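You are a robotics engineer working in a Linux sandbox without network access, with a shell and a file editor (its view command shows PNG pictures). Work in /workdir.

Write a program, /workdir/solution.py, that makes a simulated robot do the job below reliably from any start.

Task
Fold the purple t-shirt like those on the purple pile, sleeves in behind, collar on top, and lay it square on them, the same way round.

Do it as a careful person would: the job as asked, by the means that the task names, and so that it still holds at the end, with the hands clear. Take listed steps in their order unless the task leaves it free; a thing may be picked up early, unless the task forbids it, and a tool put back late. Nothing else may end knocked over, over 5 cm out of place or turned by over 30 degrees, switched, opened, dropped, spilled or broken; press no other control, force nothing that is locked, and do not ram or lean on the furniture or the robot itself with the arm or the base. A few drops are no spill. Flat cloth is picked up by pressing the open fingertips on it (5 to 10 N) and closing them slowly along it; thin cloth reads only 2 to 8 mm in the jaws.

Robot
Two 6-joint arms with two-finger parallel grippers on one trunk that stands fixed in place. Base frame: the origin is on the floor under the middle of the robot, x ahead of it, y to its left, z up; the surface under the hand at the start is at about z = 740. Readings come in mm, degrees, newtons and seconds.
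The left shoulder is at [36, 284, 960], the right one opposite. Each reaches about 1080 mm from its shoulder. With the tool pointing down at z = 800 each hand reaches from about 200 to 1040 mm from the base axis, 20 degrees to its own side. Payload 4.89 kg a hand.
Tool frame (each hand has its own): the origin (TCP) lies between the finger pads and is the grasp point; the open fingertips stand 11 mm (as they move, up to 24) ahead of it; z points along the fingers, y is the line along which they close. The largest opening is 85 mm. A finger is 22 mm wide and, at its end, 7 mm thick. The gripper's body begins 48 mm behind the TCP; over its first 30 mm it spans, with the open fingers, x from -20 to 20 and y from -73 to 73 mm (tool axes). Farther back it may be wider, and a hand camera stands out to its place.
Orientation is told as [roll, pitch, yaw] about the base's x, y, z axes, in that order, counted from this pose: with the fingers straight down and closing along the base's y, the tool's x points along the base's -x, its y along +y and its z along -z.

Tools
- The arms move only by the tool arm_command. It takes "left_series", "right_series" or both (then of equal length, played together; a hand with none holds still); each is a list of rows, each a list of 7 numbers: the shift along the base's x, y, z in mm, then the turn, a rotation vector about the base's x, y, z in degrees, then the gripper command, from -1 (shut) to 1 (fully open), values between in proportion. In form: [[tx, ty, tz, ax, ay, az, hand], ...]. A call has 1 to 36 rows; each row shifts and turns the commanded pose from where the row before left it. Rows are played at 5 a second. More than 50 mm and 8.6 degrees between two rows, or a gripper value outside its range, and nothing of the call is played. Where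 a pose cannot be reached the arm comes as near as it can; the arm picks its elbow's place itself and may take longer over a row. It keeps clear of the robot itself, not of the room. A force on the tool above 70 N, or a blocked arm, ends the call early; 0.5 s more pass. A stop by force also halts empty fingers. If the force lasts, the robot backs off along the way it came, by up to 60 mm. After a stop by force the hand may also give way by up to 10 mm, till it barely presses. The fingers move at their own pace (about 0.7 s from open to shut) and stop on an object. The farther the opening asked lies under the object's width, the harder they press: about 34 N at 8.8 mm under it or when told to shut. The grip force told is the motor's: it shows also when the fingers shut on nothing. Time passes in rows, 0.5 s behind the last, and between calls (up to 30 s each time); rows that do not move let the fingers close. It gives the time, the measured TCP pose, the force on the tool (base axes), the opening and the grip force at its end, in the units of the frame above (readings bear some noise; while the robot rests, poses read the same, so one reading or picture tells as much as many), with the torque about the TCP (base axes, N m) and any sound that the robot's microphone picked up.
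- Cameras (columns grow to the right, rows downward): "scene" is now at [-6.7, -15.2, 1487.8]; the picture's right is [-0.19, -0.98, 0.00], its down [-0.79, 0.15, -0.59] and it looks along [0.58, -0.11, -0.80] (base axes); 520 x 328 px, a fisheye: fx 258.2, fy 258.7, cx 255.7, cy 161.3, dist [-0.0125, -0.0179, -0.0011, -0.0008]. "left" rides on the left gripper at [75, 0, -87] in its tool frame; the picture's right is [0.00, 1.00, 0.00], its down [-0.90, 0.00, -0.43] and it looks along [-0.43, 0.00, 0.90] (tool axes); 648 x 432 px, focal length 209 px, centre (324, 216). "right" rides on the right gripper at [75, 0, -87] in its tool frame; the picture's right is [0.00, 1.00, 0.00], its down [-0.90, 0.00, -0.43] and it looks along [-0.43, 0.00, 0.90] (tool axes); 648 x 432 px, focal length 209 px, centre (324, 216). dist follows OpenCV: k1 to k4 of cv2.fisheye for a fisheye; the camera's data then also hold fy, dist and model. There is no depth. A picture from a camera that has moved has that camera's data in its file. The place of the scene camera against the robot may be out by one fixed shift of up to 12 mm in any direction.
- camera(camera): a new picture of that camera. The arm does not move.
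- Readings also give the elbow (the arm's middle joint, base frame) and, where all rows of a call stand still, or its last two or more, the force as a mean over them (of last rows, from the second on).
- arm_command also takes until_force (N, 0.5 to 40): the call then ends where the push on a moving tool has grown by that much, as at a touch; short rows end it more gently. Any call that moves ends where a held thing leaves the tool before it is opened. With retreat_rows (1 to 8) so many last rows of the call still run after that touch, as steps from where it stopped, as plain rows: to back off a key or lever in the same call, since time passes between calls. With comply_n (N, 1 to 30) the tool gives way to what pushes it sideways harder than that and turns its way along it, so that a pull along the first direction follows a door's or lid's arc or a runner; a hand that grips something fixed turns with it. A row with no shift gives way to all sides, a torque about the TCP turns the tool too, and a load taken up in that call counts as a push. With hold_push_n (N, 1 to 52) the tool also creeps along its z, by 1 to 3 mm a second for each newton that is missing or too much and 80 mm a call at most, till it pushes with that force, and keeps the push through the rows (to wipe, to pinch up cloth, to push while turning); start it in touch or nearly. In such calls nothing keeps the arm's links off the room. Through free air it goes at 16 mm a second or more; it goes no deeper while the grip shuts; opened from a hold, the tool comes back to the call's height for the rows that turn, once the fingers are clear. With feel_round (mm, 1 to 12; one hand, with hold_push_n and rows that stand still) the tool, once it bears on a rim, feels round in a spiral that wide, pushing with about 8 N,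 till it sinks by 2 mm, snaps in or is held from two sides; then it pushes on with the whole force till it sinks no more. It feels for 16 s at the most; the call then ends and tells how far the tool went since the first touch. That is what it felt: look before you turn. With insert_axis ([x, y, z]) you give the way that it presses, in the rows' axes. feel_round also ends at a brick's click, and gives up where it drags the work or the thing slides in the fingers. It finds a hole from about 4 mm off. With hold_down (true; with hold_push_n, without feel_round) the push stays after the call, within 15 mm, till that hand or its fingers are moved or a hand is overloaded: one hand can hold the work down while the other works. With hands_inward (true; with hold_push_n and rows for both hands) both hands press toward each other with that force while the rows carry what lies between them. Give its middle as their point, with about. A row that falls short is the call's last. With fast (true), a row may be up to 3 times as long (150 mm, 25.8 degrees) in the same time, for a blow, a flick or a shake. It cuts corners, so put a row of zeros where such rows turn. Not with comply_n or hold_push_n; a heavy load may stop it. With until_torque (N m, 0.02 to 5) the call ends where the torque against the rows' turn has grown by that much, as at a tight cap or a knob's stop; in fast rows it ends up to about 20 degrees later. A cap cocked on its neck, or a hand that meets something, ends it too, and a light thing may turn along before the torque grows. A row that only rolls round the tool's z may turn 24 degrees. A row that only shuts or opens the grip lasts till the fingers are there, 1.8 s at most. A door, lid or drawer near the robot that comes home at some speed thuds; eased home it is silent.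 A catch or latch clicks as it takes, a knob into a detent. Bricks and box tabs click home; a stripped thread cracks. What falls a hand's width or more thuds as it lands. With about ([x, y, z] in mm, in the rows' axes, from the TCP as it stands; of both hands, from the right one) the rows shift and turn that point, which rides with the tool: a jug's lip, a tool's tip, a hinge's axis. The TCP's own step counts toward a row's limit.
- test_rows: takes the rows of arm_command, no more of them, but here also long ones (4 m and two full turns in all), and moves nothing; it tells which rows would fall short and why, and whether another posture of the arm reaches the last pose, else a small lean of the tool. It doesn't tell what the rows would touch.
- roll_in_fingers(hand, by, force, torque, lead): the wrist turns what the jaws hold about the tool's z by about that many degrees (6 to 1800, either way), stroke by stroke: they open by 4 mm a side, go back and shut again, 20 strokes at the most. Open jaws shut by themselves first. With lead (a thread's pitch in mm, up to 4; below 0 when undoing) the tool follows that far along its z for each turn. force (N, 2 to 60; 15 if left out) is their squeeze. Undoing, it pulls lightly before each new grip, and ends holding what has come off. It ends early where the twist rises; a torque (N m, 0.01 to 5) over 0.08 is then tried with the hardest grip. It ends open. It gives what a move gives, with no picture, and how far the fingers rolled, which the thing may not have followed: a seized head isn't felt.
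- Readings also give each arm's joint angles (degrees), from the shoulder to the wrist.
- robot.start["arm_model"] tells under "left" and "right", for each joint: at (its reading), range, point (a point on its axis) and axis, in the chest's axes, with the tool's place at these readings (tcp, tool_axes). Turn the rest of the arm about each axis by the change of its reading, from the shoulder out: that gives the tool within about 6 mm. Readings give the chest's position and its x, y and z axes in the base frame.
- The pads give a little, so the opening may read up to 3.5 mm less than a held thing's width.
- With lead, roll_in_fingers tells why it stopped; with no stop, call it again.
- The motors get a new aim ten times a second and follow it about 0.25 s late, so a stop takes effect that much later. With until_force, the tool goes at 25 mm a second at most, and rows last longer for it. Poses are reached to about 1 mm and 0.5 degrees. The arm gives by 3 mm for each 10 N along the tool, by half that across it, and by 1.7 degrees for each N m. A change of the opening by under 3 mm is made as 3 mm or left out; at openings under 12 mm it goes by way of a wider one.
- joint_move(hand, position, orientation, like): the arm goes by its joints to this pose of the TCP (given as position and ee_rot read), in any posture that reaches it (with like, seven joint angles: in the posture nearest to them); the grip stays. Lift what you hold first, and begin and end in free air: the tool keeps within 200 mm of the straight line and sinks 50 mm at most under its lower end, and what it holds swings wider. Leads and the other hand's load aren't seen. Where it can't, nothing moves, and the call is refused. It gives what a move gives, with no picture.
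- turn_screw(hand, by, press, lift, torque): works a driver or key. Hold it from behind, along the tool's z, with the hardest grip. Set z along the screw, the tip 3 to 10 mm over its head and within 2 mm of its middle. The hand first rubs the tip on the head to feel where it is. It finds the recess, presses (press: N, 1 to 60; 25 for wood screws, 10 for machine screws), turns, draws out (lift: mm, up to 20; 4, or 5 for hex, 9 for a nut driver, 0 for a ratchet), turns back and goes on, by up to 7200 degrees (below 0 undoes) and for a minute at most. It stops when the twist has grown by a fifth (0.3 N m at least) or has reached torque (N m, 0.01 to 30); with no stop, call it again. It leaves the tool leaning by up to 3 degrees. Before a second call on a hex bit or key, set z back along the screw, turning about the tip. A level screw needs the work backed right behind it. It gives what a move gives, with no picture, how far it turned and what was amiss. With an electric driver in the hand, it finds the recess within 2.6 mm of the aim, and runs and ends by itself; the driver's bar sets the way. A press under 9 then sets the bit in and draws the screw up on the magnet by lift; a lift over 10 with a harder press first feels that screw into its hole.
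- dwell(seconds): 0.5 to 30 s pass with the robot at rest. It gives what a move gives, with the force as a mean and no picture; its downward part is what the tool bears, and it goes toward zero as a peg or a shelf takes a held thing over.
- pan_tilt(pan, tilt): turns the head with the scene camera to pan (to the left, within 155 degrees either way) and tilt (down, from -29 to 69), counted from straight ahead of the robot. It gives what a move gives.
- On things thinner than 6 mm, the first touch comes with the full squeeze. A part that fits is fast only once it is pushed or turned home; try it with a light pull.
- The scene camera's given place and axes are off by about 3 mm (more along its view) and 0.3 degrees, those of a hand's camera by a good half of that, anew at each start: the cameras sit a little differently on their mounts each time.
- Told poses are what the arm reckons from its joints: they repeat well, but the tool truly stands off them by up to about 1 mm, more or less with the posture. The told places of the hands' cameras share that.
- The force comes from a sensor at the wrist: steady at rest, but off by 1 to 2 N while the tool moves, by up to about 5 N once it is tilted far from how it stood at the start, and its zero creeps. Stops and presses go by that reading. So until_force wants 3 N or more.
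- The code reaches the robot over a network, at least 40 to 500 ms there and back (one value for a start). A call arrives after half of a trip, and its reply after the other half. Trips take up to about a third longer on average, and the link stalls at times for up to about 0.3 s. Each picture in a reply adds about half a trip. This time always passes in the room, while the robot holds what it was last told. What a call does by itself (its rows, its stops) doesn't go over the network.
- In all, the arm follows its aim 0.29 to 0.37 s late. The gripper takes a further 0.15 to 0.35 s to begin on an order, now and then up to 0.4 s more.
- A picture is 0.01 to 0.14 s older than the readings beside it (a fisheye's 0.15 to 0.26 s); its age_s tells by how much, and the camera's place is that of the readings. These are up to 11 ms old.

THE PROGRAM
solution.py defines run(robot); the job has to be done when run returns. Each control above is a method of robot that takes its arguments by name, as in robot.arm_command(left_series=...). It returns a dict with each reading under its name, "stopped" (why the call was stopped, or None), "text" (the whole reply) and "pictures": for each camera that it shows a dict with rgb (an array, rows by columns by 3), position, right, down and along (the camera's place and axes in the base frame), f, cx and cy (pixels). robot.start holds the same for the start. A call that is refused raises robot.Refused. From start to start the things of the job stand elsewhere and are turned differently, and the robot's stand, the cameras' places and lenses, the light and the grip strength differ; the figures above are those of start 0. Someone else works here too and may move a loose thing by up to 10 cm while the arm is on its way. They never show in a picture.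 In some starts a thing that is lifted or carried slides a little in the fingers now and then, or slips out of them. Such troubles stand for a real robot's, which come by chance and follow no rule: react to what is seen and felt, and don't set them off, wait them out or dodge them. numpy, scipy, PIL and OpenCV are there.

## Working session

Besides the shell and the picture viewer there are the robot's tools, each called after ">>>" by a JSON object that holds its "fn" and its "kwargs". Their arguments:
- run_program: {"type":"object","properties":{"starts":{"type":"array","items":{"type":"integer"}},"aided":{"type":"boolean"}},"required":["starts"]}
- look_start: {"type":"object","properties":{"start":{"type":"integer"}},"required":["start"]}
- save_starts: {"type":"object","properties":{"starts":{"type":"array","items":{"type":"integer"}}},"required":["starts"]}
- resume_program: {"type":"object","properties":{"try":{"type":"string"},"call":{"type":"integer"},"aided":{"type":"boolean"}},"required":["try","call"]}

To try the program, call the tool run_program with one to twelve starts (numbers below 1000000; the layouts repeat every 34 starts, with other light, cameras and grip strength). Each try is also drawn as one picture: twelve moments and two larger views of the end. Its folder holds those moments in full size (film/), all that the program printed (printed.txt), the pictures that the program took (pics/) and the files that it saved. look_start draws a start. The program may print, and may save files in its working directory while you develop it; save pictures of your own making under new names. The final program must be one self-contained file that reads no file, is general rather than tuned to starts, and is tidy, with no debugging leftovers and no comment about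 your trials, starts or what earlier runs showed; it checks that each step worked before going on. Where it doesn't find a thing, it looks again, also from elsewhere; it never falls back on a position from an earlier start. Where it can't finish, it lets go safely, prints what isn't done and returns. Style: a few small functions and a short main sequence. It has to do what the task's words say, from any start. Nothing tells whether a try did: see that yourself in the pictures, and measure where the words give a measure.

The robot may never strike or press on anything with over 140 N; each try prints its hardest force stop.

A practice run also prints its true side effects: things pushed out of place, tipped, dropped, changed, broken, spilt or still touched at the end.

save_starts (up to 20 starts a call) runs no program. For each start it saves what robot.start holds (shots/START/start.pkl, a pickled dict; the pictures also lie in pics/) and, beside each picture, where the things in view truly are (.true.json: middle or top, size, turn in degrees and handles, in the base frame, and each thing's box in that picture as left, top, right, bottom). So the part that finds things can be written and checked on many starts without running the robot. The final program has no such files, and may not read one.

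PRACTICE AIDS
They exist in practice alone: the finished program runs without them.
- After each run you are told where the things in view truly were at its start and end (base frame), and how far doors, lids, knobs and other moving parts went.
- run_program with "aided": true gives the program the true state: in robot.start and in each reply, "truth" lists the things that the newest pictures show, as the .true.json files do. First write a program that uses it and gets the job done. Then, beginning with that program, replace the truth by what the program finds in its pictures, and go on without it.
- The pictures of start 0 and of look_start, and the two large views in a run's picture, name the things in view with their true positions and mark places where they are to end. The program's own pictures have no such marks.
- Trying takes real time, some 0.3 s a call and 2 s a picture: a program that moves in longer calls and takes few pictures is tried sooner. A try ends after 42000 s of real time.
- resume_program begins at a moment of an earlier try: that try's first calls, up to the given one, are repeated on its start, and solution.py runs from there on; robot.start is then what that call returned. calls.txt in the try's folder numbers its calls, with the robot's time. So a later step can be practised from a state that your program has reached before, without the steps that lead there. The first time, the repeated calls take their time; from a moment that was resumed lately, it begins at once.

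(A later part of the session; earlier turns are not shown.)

View /tmp/m.png

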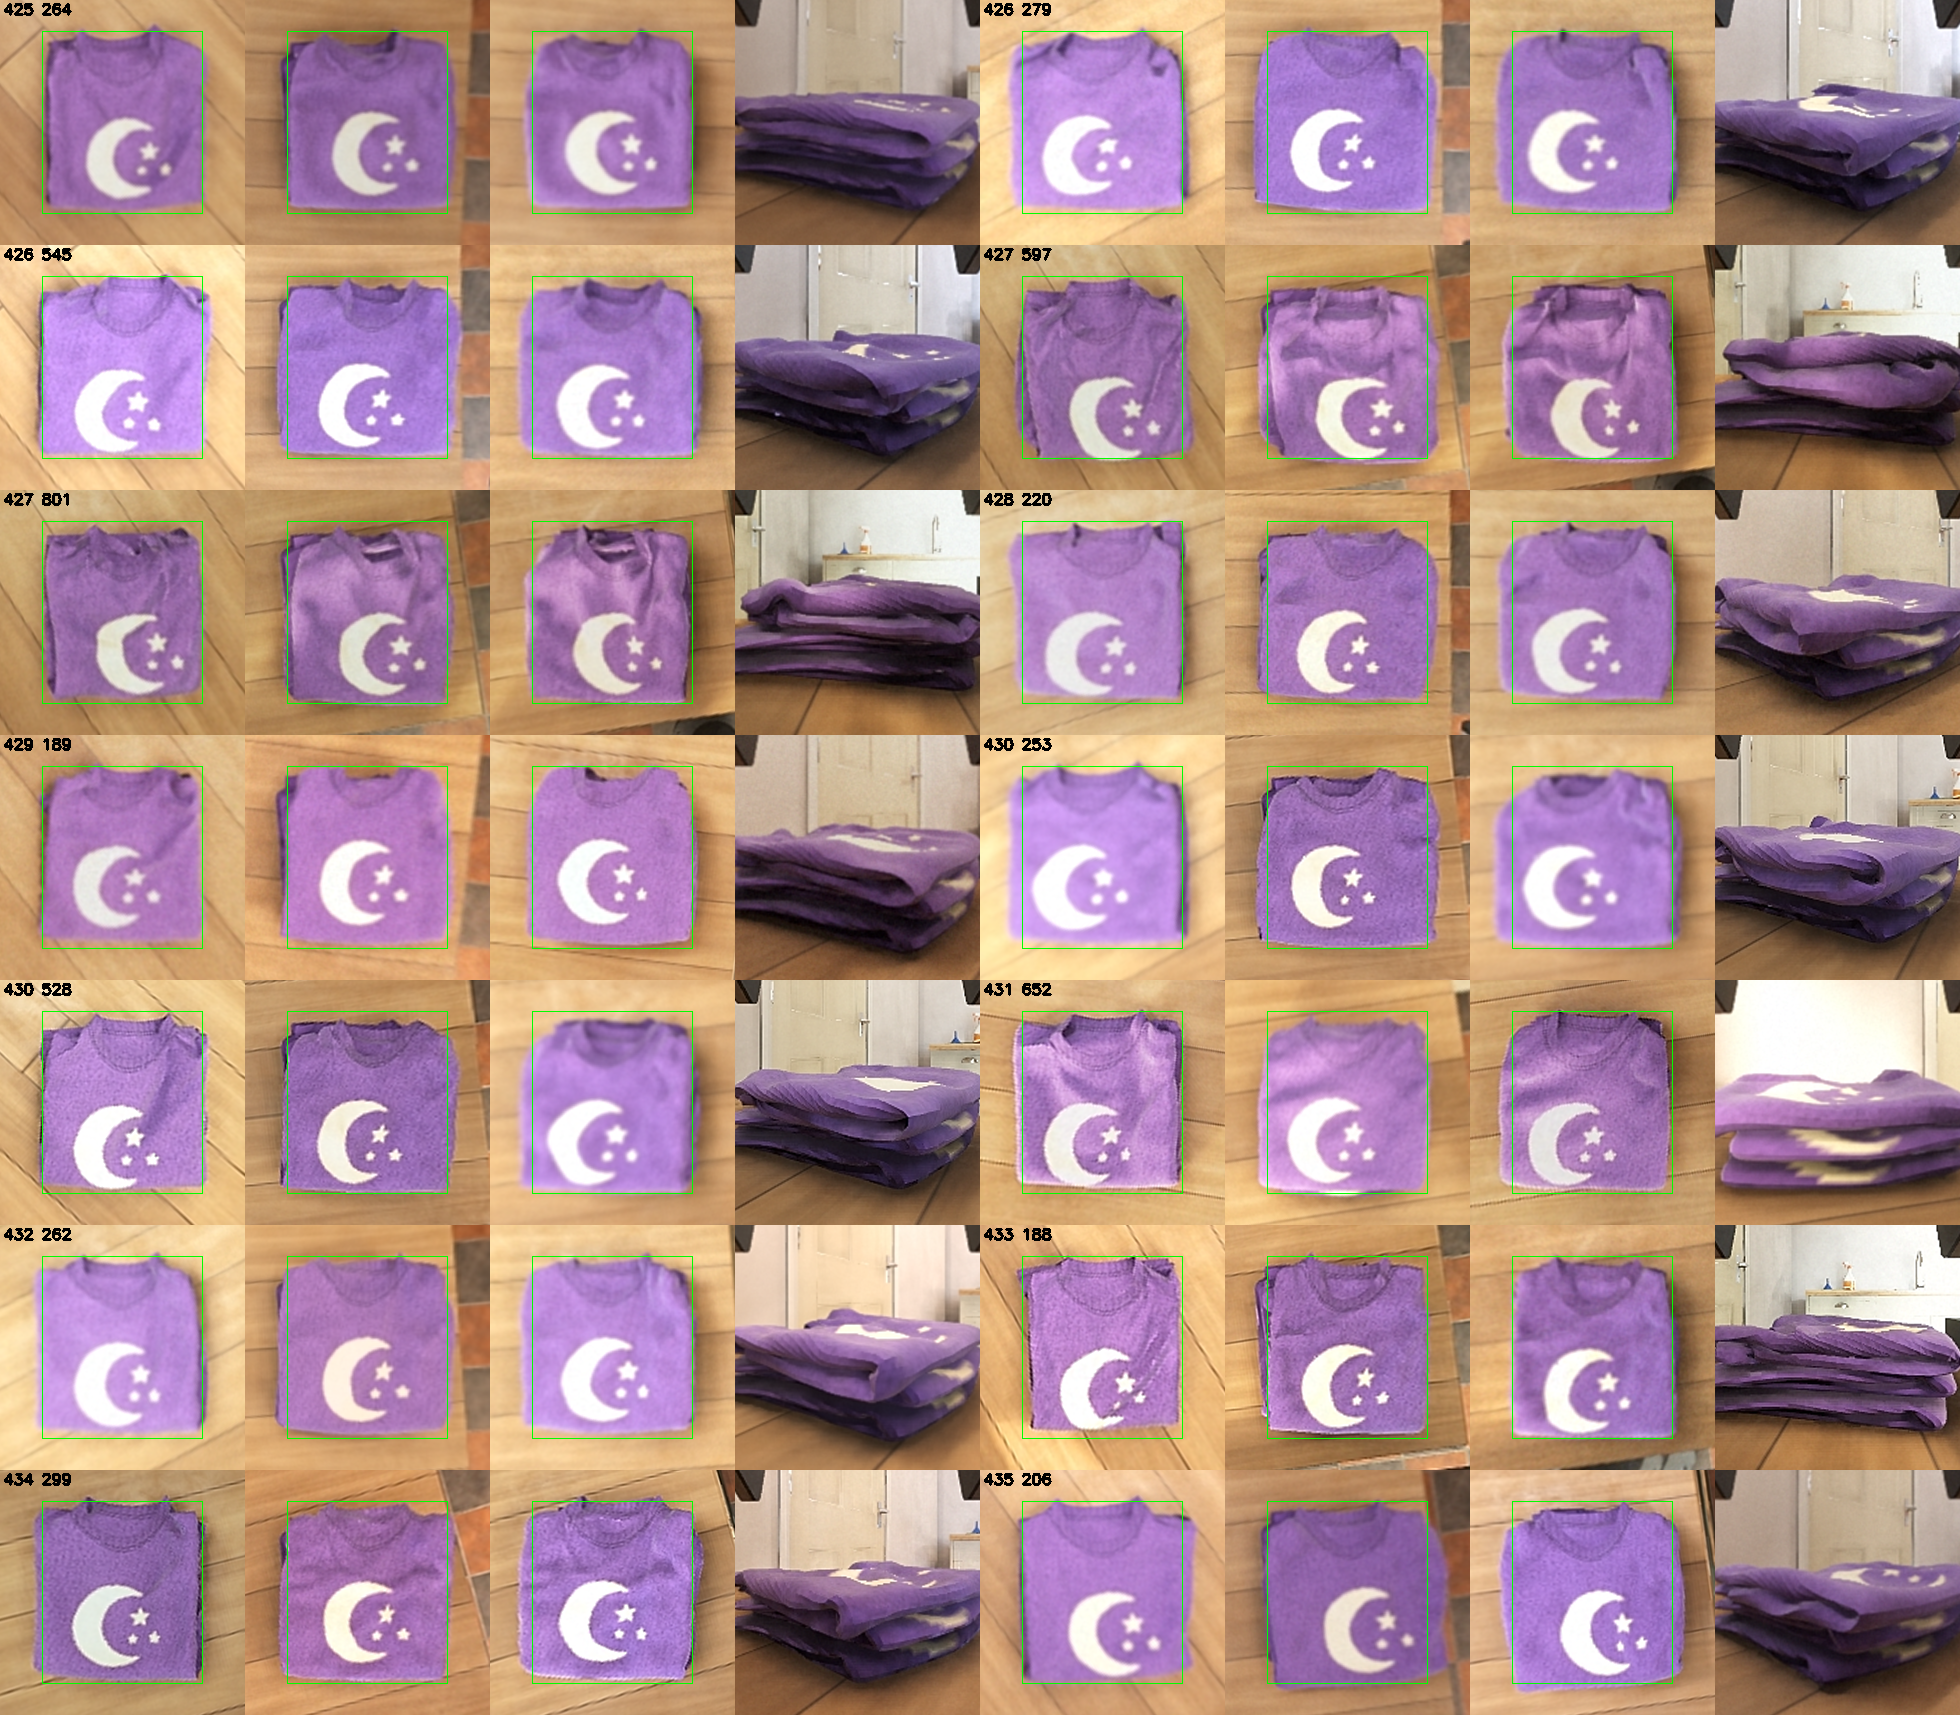

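View /workdir/runs/036_start424/film.png

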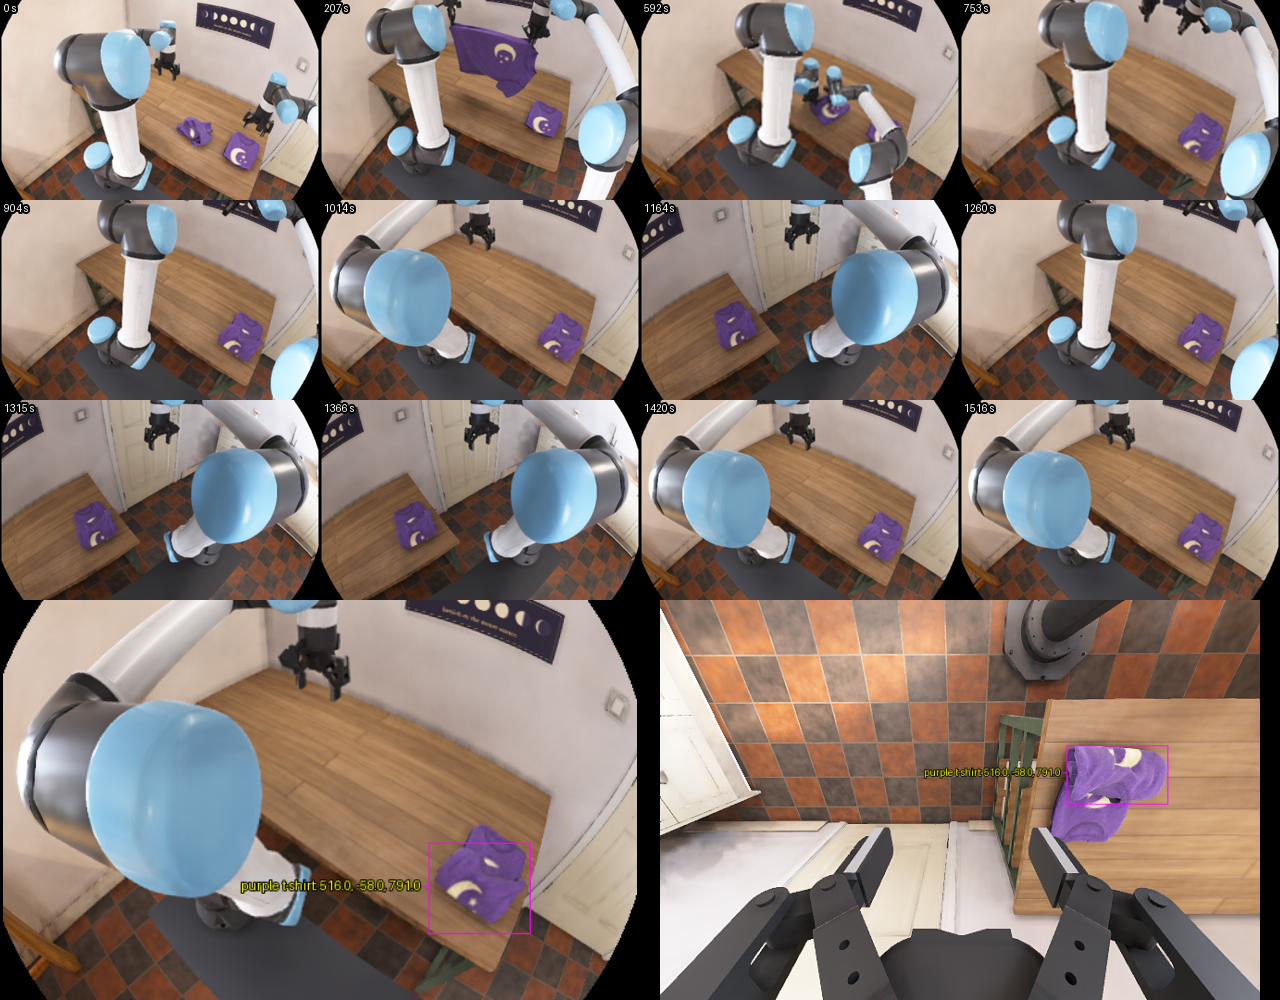

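```bash
cd /workdir; cmp solution.py dev/sol_036.py && echo same; wc solution.py; ls; ls src
```

```text
same
 1510  9664 77353 solution.py
dev
keep
mock
pics
runs
shots
solution.py
src
src_024
src_025
src_033
src_036
start0
a_head.py
b_see.py
c_shirt.py
d_arms.py
e_plan.py
f_steps.py
g_spread.py
h_fold.py
i_pile.py
j_main.py
```

```bash
cd /workdir; cat src/i_pile.py src/j_main.py
```

```text
# ---------------------------------------------------------------- the pile

THICKEST = 43.0         # the most that a neatly folded shirt stands above the pile
PACKET_OPENING = 64.0
# How the packet is lifted and laid: how far towards its fold and how high the hands are, in its lengths; their lean.
LIFTING = ((0.15, 0.6), (0.7, 1.05), (0.85, 1.5))
LAYING = ((1, 1.25, 0), (0.98, 0.93, 0), (0.68, 0.78, 0), (0.3, 0.45, 4), (0.05, 0.2, 8), (-0.01, 0.08, 8),
          (0.02, 0, 8))


def nudge(arms, bench, way, shift):
    """Pushes the pile that way with the right hand's open fingertips, leaning under a shirt that lies on it."""
    behind = bench.pile.centre - (np.abs(bench.pile.axes() @ way) @ FOLDED_SIZE / 2 + 13) * way
    heading = arm_heading("right", behind)
    yaw, height, lean = heading + wrap(bearing(way) - heading, 180), 6 * bench.laden - 8, 25 * bench.laden * way
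    start, end = (reaching("right", behind + part, height, yaw, WIDE_OPEN, lean) for part in (-40 * way, shift))
    if arms.move({"right": start.shifted(z=140)}, {"right": start.shifted(z=80)}):
        arms.move({"right": start}, until_force=8)
    if distance(arms.pose["right"].point, start.point) < 15 and arms.move({"right": end}, step=18):
        bench.pile = bench.pile._replace(centre=bench.pile.centre + shift)
    back = arms.pose["right"].shifted(*-25 * way)
    if not arms.move({"right": back}, {"right": back.shifted(z=140)}):
        arms.move({"right": back.shifted(z=140)})


def push_pile(arms, bench, goal):
    """Slides the pile to the goal unless the loose shirt is in the way, looking at it before and after each push."""
    if distance(goal.centre, bench.pile.centre) <= 25 or (bench.lane(goal).outside(bench.loose) <= 20).any():
        return
    stand_back(arms, ["left"])
    for pushes_left in range(4, -1, -1):
        bench.pile = pile_from_above(arms, bench.pile, 250) or bench.pile
        say("pushed", bench.pile)
        error = -goal.own(bench.pile.centre)
        axis, most = np.abs(error).argmax(), np.abs(error).max()
        if most < (24 if bench.laden else 15) or not pushes_left:
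            break
        way, aside = np.sign(error[axis]) * goal.axes()[axis], np.clip(error[1 - axis], -most / 6, most / 6)
        nudge(arms, bench, way, most * way + aside * goal.axes()[1 - axis])
    bench.plan_round(bench.pile)


def faults_of(sight, box, leeway=1.0):
    """How a folded shirt falls short of filling the box like those on the pile; nothing if it does not."""
    if not sight or not sight.chest:
        return ["its print is not on top"]
    moon = box.own(sight.chest.place(MOON))
    sizes = {"its collar is out of place": max(abs(box.length / 2 - moon[0] - 166) / 22, abs(moon[1]) / 30),
             "it lies askew": abs(wrap(sight.chest.heading - box.heading)) / 28,
             "a part sticks out": box.outside(sight.outline).max() / 18,
             "it is not smooth": sight.creases(Box(box.place((-25, 0)), box.heading, 150, 170)) / 0.42}
    say("faults: moon", moon.round(), "turn", round(wrap(sight.chest.heading - box.heading)), "out", round(18 * sizes["a part sticks out"]), "creases", round(0.42 * sizes["it is not smooth"], 3))
    return [fault for fault, size in sizes.items() if size > leeway]


def over_packet(arms, packet, held, part, rise, lean=0.0, level=0.0, turn=0.0):
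    """A stop with the hands that part of the way to the fold and so many lengths of the packet up."""
    stop = {}
    for hand, (point, tilt) in held.items():
        length = packet.length / 2 + point[0]
        stop |= arms.to({hand: packet.place(point - (part * length, 0))}, level + rise * length, turn,
                        (tilt - (lean, 0)) @ packet.axes())
    return stop


def take_packet(arms, sight, packet, opening):
    """Lifts the packet by all the layers at its two upper corners; gives each hand's point of it and its tilt."""
    grips, points, held = {}, {}, {}
    for hand, side in SIDE.items():
        corner = np.array([min(sight.edge(packet, 0, side * CORNER) - 4, packet.length / 2 - 18), side * (CORNER + 14)])
        inward = -along(side * PACKET_SLANT)
        grips[hand] = scoop(packet.place(corner), inward @ packet.axes(), opening, 6)
        points[hand] = corner + bite(opening) * inward
    pinch(arms, grips, 16, 10)
    say("op4 reads", [arms.reply[hand + "_opening"] for hand in HANDS])
    for hand, grip in grips.items():  # an outstretched hand may lean, and close crosswise, which draws the side in
        pose = arms.pose[hand]
        drawn_in = 18 * max(abs(along(pose.yaw) @ packet.axes()[0]) - 0.45, 0) * SIDE[hand]
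        held[hand] = points[hand] - (0, drawn_in), packet.axes() @ (pose.lean - grip.dip * grip.inward)
    say("held", held)
    carry(arms, *(over_packet(arms, packet, held, *stage) for stage in LIFTING), step=30)
    return held


def lay_packet(arms, bench, packet, held):
    """Carries the hanging packet to the pile and lays it on it, its fold first."""
    goal = Box(bench.pile.place((-8, 0)), bench.pile.heading, *packet[2:])
    turn = wrap(goal.heading - packet.heading)
    stops = [over_packet(arms, goal, held, *stage, PILE_HEIGHT + 16, turn) for stage in LAYING]
    bench.laden, bench.loose = True, np.empty((0, 2))
    carry(arms, stops[0], step=35)
    carry(arms, *stops, step=25)
    release(arms, opening=40)


def pat_down(arms, pile, lengthwise):
    """Flattens the two corners at one end of the shirt on the pile."""
    def pose(hand, height):
        spot = pile.place((lengthwise, SIDE[hand] * 78))
        splay = SIDE[hand] * 25 if distance(spot, BASE[hand]) < UPRIGHT_REACH else 0
        return reaching(hand, spot, PILE_HEIGHT + height, pile.heading + splay, 30)

    high, close, down = ({hand: pose(hand, height) for hand in HANDS} for height in (110, 45, 14))
    if arms.move(high, close):
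        arms.move(down, step=10)
    arms.move(high)


def lay_on_pile(arms, bench, expected, deeper):
    """Looks the packet over, and takes it to the pile if it is fit for it."""
    sight = look(arms, bench, expected.centre, 14)
    packet = sight.box(expected.heading, *PACKET_SIZE)
    misfit = np.abs(np.subtract(packet[2:], PACKET_SIZE)).max()
    say("packet", packet, faults_of(sight, packet, arms.leeway()))
    if misfit > 22 * arms.leeway() or faults_of(sight, packet, arms.leeway()):
        raise Trouble("the shirt is not folded square")
    push_pile(arms, bench, bench.dock)
    bench.note_pile(pile_from_above(arms, bench.pile, 150))
    say("pile", bench.pile)
    if pile_strain(bench.pile) > 2 * TOO_AWKWARD:
        raise Trouble("the pile is out of reach")
    lay_packet(arms, bench, packet, take_packet(arms, sight, packet, PACKET_OPENING + deeper / 2))
    for lengthwise in (78, -88):
        pat_down(arms, bench.pile, lengthwise)


def height_on_pile(arms, pile):
    """How high the cloth stands above the pile, as the left hand's camera sees it from the side."""
    ways = (along(bearing(pile.centre - BASE["left"]) - turn) for turn in range(0, 181, 10))
    way = next(way for way in ways if distance(pile.centre - 430 * way, BASE["left"]) > 325)
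    pose = reaching("left", pile.centre - 190 * way, 115, bearing(way), WIDE_OPEN, 65 * way)
    arms.move({"left": pose.shifted(z=120)}, {"left": pose})
    picture = arms.picture("left")
    arms.move({"left": pose.shifted(z=200)})
    heights, offsets = np.mgrid[0:100, -150:150:2]
    screen = np.dstack([pile.centre + offsets[..., None] * across(way), TABLE_Z + PILE_HEIGHT + heights])
    profile = np.minimum.accumulate(morph(is_purple(sample(picture, screen)), cv2.MORPH_CLOSE, 8)).sum(0)
    say("side view", profile[::6], np.percentile(profile, 95))
    return np.percentile(profile, 95)


def faults_on_pile(arms, bench):
    """What is amiss with the shirt on the pile, seen from above and from the side."""
    pile = bench.pile
    sight = sight_of(pictures_from_above(arms, pile.centre), bench, pile.centre, PILE_HEIGHT + 12, on_pile=True)
    faults = faults_of(sight, Box(pile.centre, pile.heading, *PILE_SIZE))
    say("END", faults)
    if height_on_pile(arms, pile) > THICKEST:
        faults.append("it is bunched up")
    return faults


# ---------------------------------------------------------------- the job

def report(arms, setback):
    print(f"Trying again at {arms.reply['clock']:.0f} s: {setback}")


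def persist(step, arms, *arguments):
    """Does a step, looking anew and pinching deeper if a pinch catches nothing."""
    for deeper in (0, 7):
        try:
            return step(arms, *arguments, deeper)
        except Missed:
            say("missed")
            release(arms)
    return step(arms, *arguments, 14)


def fetch(arms, bench):
    """Where the loose shirt lies; one that was badly laid on the pile is taken off it first."""
    centre = locate(arms, bench)
    if centre is not None:
        return centre
    if not bench.laden:
        raise GiveUp("the loose shirt was not found")
    return take_apart(arms, bench, bench.pile, PILE_HEIGHT)


def make_room(arms, bench, sight):
    """Slides the pile to its parking place, if it has one."""
    bench.laden = bench.laden and bench.pile.outside(sight.points).min() < 45
    if bench.park:
        push_pile(arms, bench, bench.park)


def finish_and_stack(arms, bench, place, side):
    """Makes the other two folds and lays the shirt on the pile; tells whether it lies neatly there."""
    strip = persist(fold_second_side, arms, bench, place, side)
    packet = persist(fold_in_half, arms, bench, strip, side)
    persist(lay_on_pile, arms, bench, packet)
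    faults = " and ".join(faults_on_pile(arms, bench))
    if faults and arms.leeway() > 1:
        raise GiveUp("the shirt lies on the pile, but " + faults)
    if faults:
        report(arms, "the shirt lies on the pile, but " + faults)
    return not faults


def do_job(arms, bench):
    """Spreads the shirt out until it can be folded, and begins again until it lies neatly on the pile."""
    centre, mishaps = None, 0
    while arms.reply["clock"] < PATIENCE:
        try:
            sight = look(arms, bench, fetch(arms, bench) if centre is None else centre)
            frame, centre = sight.fit(), None
            make_room(arms, bench, sight)
            say("LOOK", "area", sight.area, "support", round(sight.support(frame)), frame)
            line = mishaps < 2 and fold_line(bench, sight, frame, arms.leeway(), 10 * mishaps)
            if not line:
                centre, mishaps = spread_once(arms, bench, sight, frame, mishaps), 0
                continue
            place, mishaps = fold_first_side(arms, bench, *line), 0
            if finish_and_stack(arms, bench, place, line[0]):
                return
        except Trouble as trouble:
            say("TROUBLE", trouble)
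            report(arms, trouble)
            centre, mishaps = None, mishaps + 1
            let_go(arms, bench)
    raise GiveUp("the shirt could not be folded")


def run(robot):
    arms, bench = Arms(robot), None
    try:
        bench = survey(arms)
        do_job(arms, bench)
    except GiveUp as reason:
        print("Not done:", reason)
    if bench:
        push_pile(arms, bench, bench.home)
        if distance(bench.pile.centre, bench.home.centre) > 45:
            print("Not done: the pile is not back in its place")
    stand_back(arms)
```

```bash
cd /workdir; ls runs | tail -14; cat runs/036_start424/printed.txt; ls runs/036_start424; wc -l runs/036_start424/calls.txt; ls runs/036_start424/pics | wc -l
```

```text
034_start417
035_start417
036_start424
036_start425
036_start426
036_start427
036_start428
036_start429
036_start430
036_start431
036_start432
036_start433
036_start434
036_start435
Trying again at 303 s: the cloth slipped, or a hand was stopped
Trying again at 601 s: the cloth slipped, or a hand was stopped
Trying again at 650 s: the cloth slipped
Trying again at 701 s: the cloth slipped
Trying again at 753 s: the cloth slipped
Trying again at 802 s: the cloth slipped
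Trying again at 851 s: the cloth slipped
Trying again at 901 s: the cloth slipped
Trying again at 954 s: the cloth slipped
Trying again at 1002 s: the cloth slipped
Trying again at 1052 s: the cloth slipped
Trying again at 1103 s: the cloth slipped
Trying again at 1156 s: the cloth slipped
Trying again at 1208 s: the cloth slipped
Trying again at 1257 s: the cloth slipped
Trying again at 1306 s: the cloth slipped
Trying again at 1357 s: the cloth slipped
Trying again at 1408 s: the cloth slipped
Trying again at 1459 s: the cloth slipped
Trying again at 1509 s: the cloth slipped
Not done: the shirt could not be folded
calls.txt
film
film.png
pics
printed.txt
solution.py
771 runs/036_start424/calls.txt
242
```

```bash
cd /workdir; sed -n 1,200p runs/036_start424/calls.txt | cut -c1-220
```

```text
1 1.5 s pan_tilt
2 1.6 s camera
3 3.2 s arm_command
4 6.3 s arm_command
5 6.3 s camera
6 16.0 s camera
7 19.1 s arm_command
8 19.2 s camera
9 19.2 s camera
10 24.2 s arm_command
11 30.4 s arm_command
12 34.0 s arm_command
13 35.4 s pan_tilt
14 38.5 s arm_command
15 38.6 s camera
16 45.5 s arm_command
17 46.7 s arm_command
18 48.0 s arm_command
19 51.0 s arm_command
20 51.0 s camera
21 51.1 s camera
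22 55.2 s arm_command
23 61.5 s arm_command
24 65.0 s arm_command
25 66.9 s arm_command
26 66.9 s camera
27 73.9 s arm_command
28 75.1 s arm_command
29 76.3 s arm_command
30 80.2 s arm_command
31 80.3 s camera
32 80.3 s camera
33 86.1 s arm_command
34 92.3 s arm_command
35 95.8 s arm_command
36 97.6 s arm_command
37 97.7 s camera
38 105.0 s arm_command
39 107.1 s arm_command
40 108.4 s arm_command
41 113.9 s arm_command
42 113.9 s camera
43 114.0 s camera
44 117.2 s arm_command
45 123.4 s arm_command
46 127.1 s arm_command
47 130.2 s arm_command
48 130.2 s camera
49 137.3 s arm_command
50 138.6 s arm_command
51 139.9 s arm_command
52 142.3 s arm_command
53 142.4 s camera
54 142.5 s camera
55 146.7 s arm_command
56 148.9 s arm_command
57 153.3 s arm_command
58 155.4 s arm_command
59 155.4 s camera
60 162.6 s arm_command
61 164.8 s arm_command
62 166.2 s arm_command
63 168.7 s arm_command
64 168.8 s camera
65 168.8 s camera
66 175.6 s arm_command
67 177.8 s arm_command
68 181.5 s arm_command
69 183.2 s arm_command
70 183.2 s camera
71 189.1 s arm_command
72 190.6 s arm_command
73 191.8 s arm_command
74 196.0 s arm_command
75 196.0 s camera
76 196.1 s camera
77 199.9 s arm_command
78 201.9 s arm_command
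79 204.8 s arm_command
80 206.7 s arm_command
81 206.7 s camera
82 212.6 s arm_command
83 213.9 s arm_command
84 215.1 s arm_command
85 218.7 s arm_command
86 218.7 s camera
87 218.8 s camera
88 223.1 s arm_command
89 229.4 s arm_command
90 235.6 s arm_command
91 238.7 s arm_command
92 241.2 s arm_command
93 243.7 s arm_command
94 243.7 s camera
95 243.9 s camera
96 247.8 s arm_command
97 249.8 s arm_command
98 254.1 s arm_command
99 255.5 s arm_command
100 257.4 s arm_command
101 259.6 s arm_command
102 259.7 s camera
103 259.8 s camera
104 263.6 s arm_command
105 267.2 s arm_command
106 270.9 s arm_command
107 270.9 s camera
108 271.0 s camera
109 274.0 s arm_command
110 275.4 s arm_command
111 277.9 s arm_command
112 282.2 s arm_command
113 282.3 s camera
114 282.4 s camera
115 284.4 s arm_command
116 284.5 s camera
117 288.4 s arm_command
118 293.3 s arm_command
119 296.1 s arm_command
120 299.0 s arm_command
121 302.7 s arm_command
122 304.1 s arm_command
123 305.6 s arm_command
124 306.8 s arm_command
125 306.9 s camera
126 310.2 s arm_command
127 312.0 s pan_tilt
128 312.1 s camera
129 313.0 s arm_command
130 315.2 s pan_tilt
131 315.3 s camera
132 319.2 s arm_command
133 321.3 s arm_command
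134 322.7 s arm_command
135 324.0 s arm_command
136 325.4 s arm_command
137 329.9 s arm_command
138 332.2 s arm_command
139 333.4 s arm_command
140 334.9 s arm_command
141 336.9 s arm_command
142 338.4 s arm_command
143 339.6 s arm_command
144 341.1 s arm_command
145 344.9 s arm_command
146 347.2 s arm_command
147 349.3 s arm_command
148 350.8 s arm_command
149 354.2 s arm_command
150 358.5 s arm_command
151 360.1 s arm_command
152 360.2 s camera
153 366.6 s arm_command
154 368.9 s arm_command
155 370.3 s arm_command
156 373.6 s arm_command
157 373.6 s camera
158 373.7 s camera
159 377.6 s arm_command
160 381.3 s arm_command
161 383.5 s arm_command
162 391.6 s arm_command
163 393.0 s arm_command
164 394.2 s arm_command
165 398.0 s arm_command
166 398.1 s camera
167 398.1 s camera
168 403.5 s arm_command
169 409.8 s arm_command
170 413.1 s arm_command
171 415.9 s arm_command
172 416.0 s camera
173 423.1 s arm_command
174 424.5 s arm_command
175 425.7 s arm_command
176 429.2 s arm_command
177 429.3 s camera
178 429.3 s camera
179 434.5 s arm_command
180 437.5 s arm_command
181 441.0 s arm_command
182 442.9 s arm_command
183 443.0 s camera
184 449.4 s arm_command
185 451.8 s arm_command
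186 453.1 s arm_command
187 459.2 s arm_command
188 459.4 s camera
189 459.5 s camera
190 464.5 s arm_command
191 467.8 s arm_command
192 471.3 s arm_command
193 473.3 s arm_command
194 473.3 s camera
195 480.4 s arm_command
196 481.7 s arm_command
197 483.0 s arm_command
198 486.3 s arm_command
199 486.3 s camera
200 486.4 s camera
```

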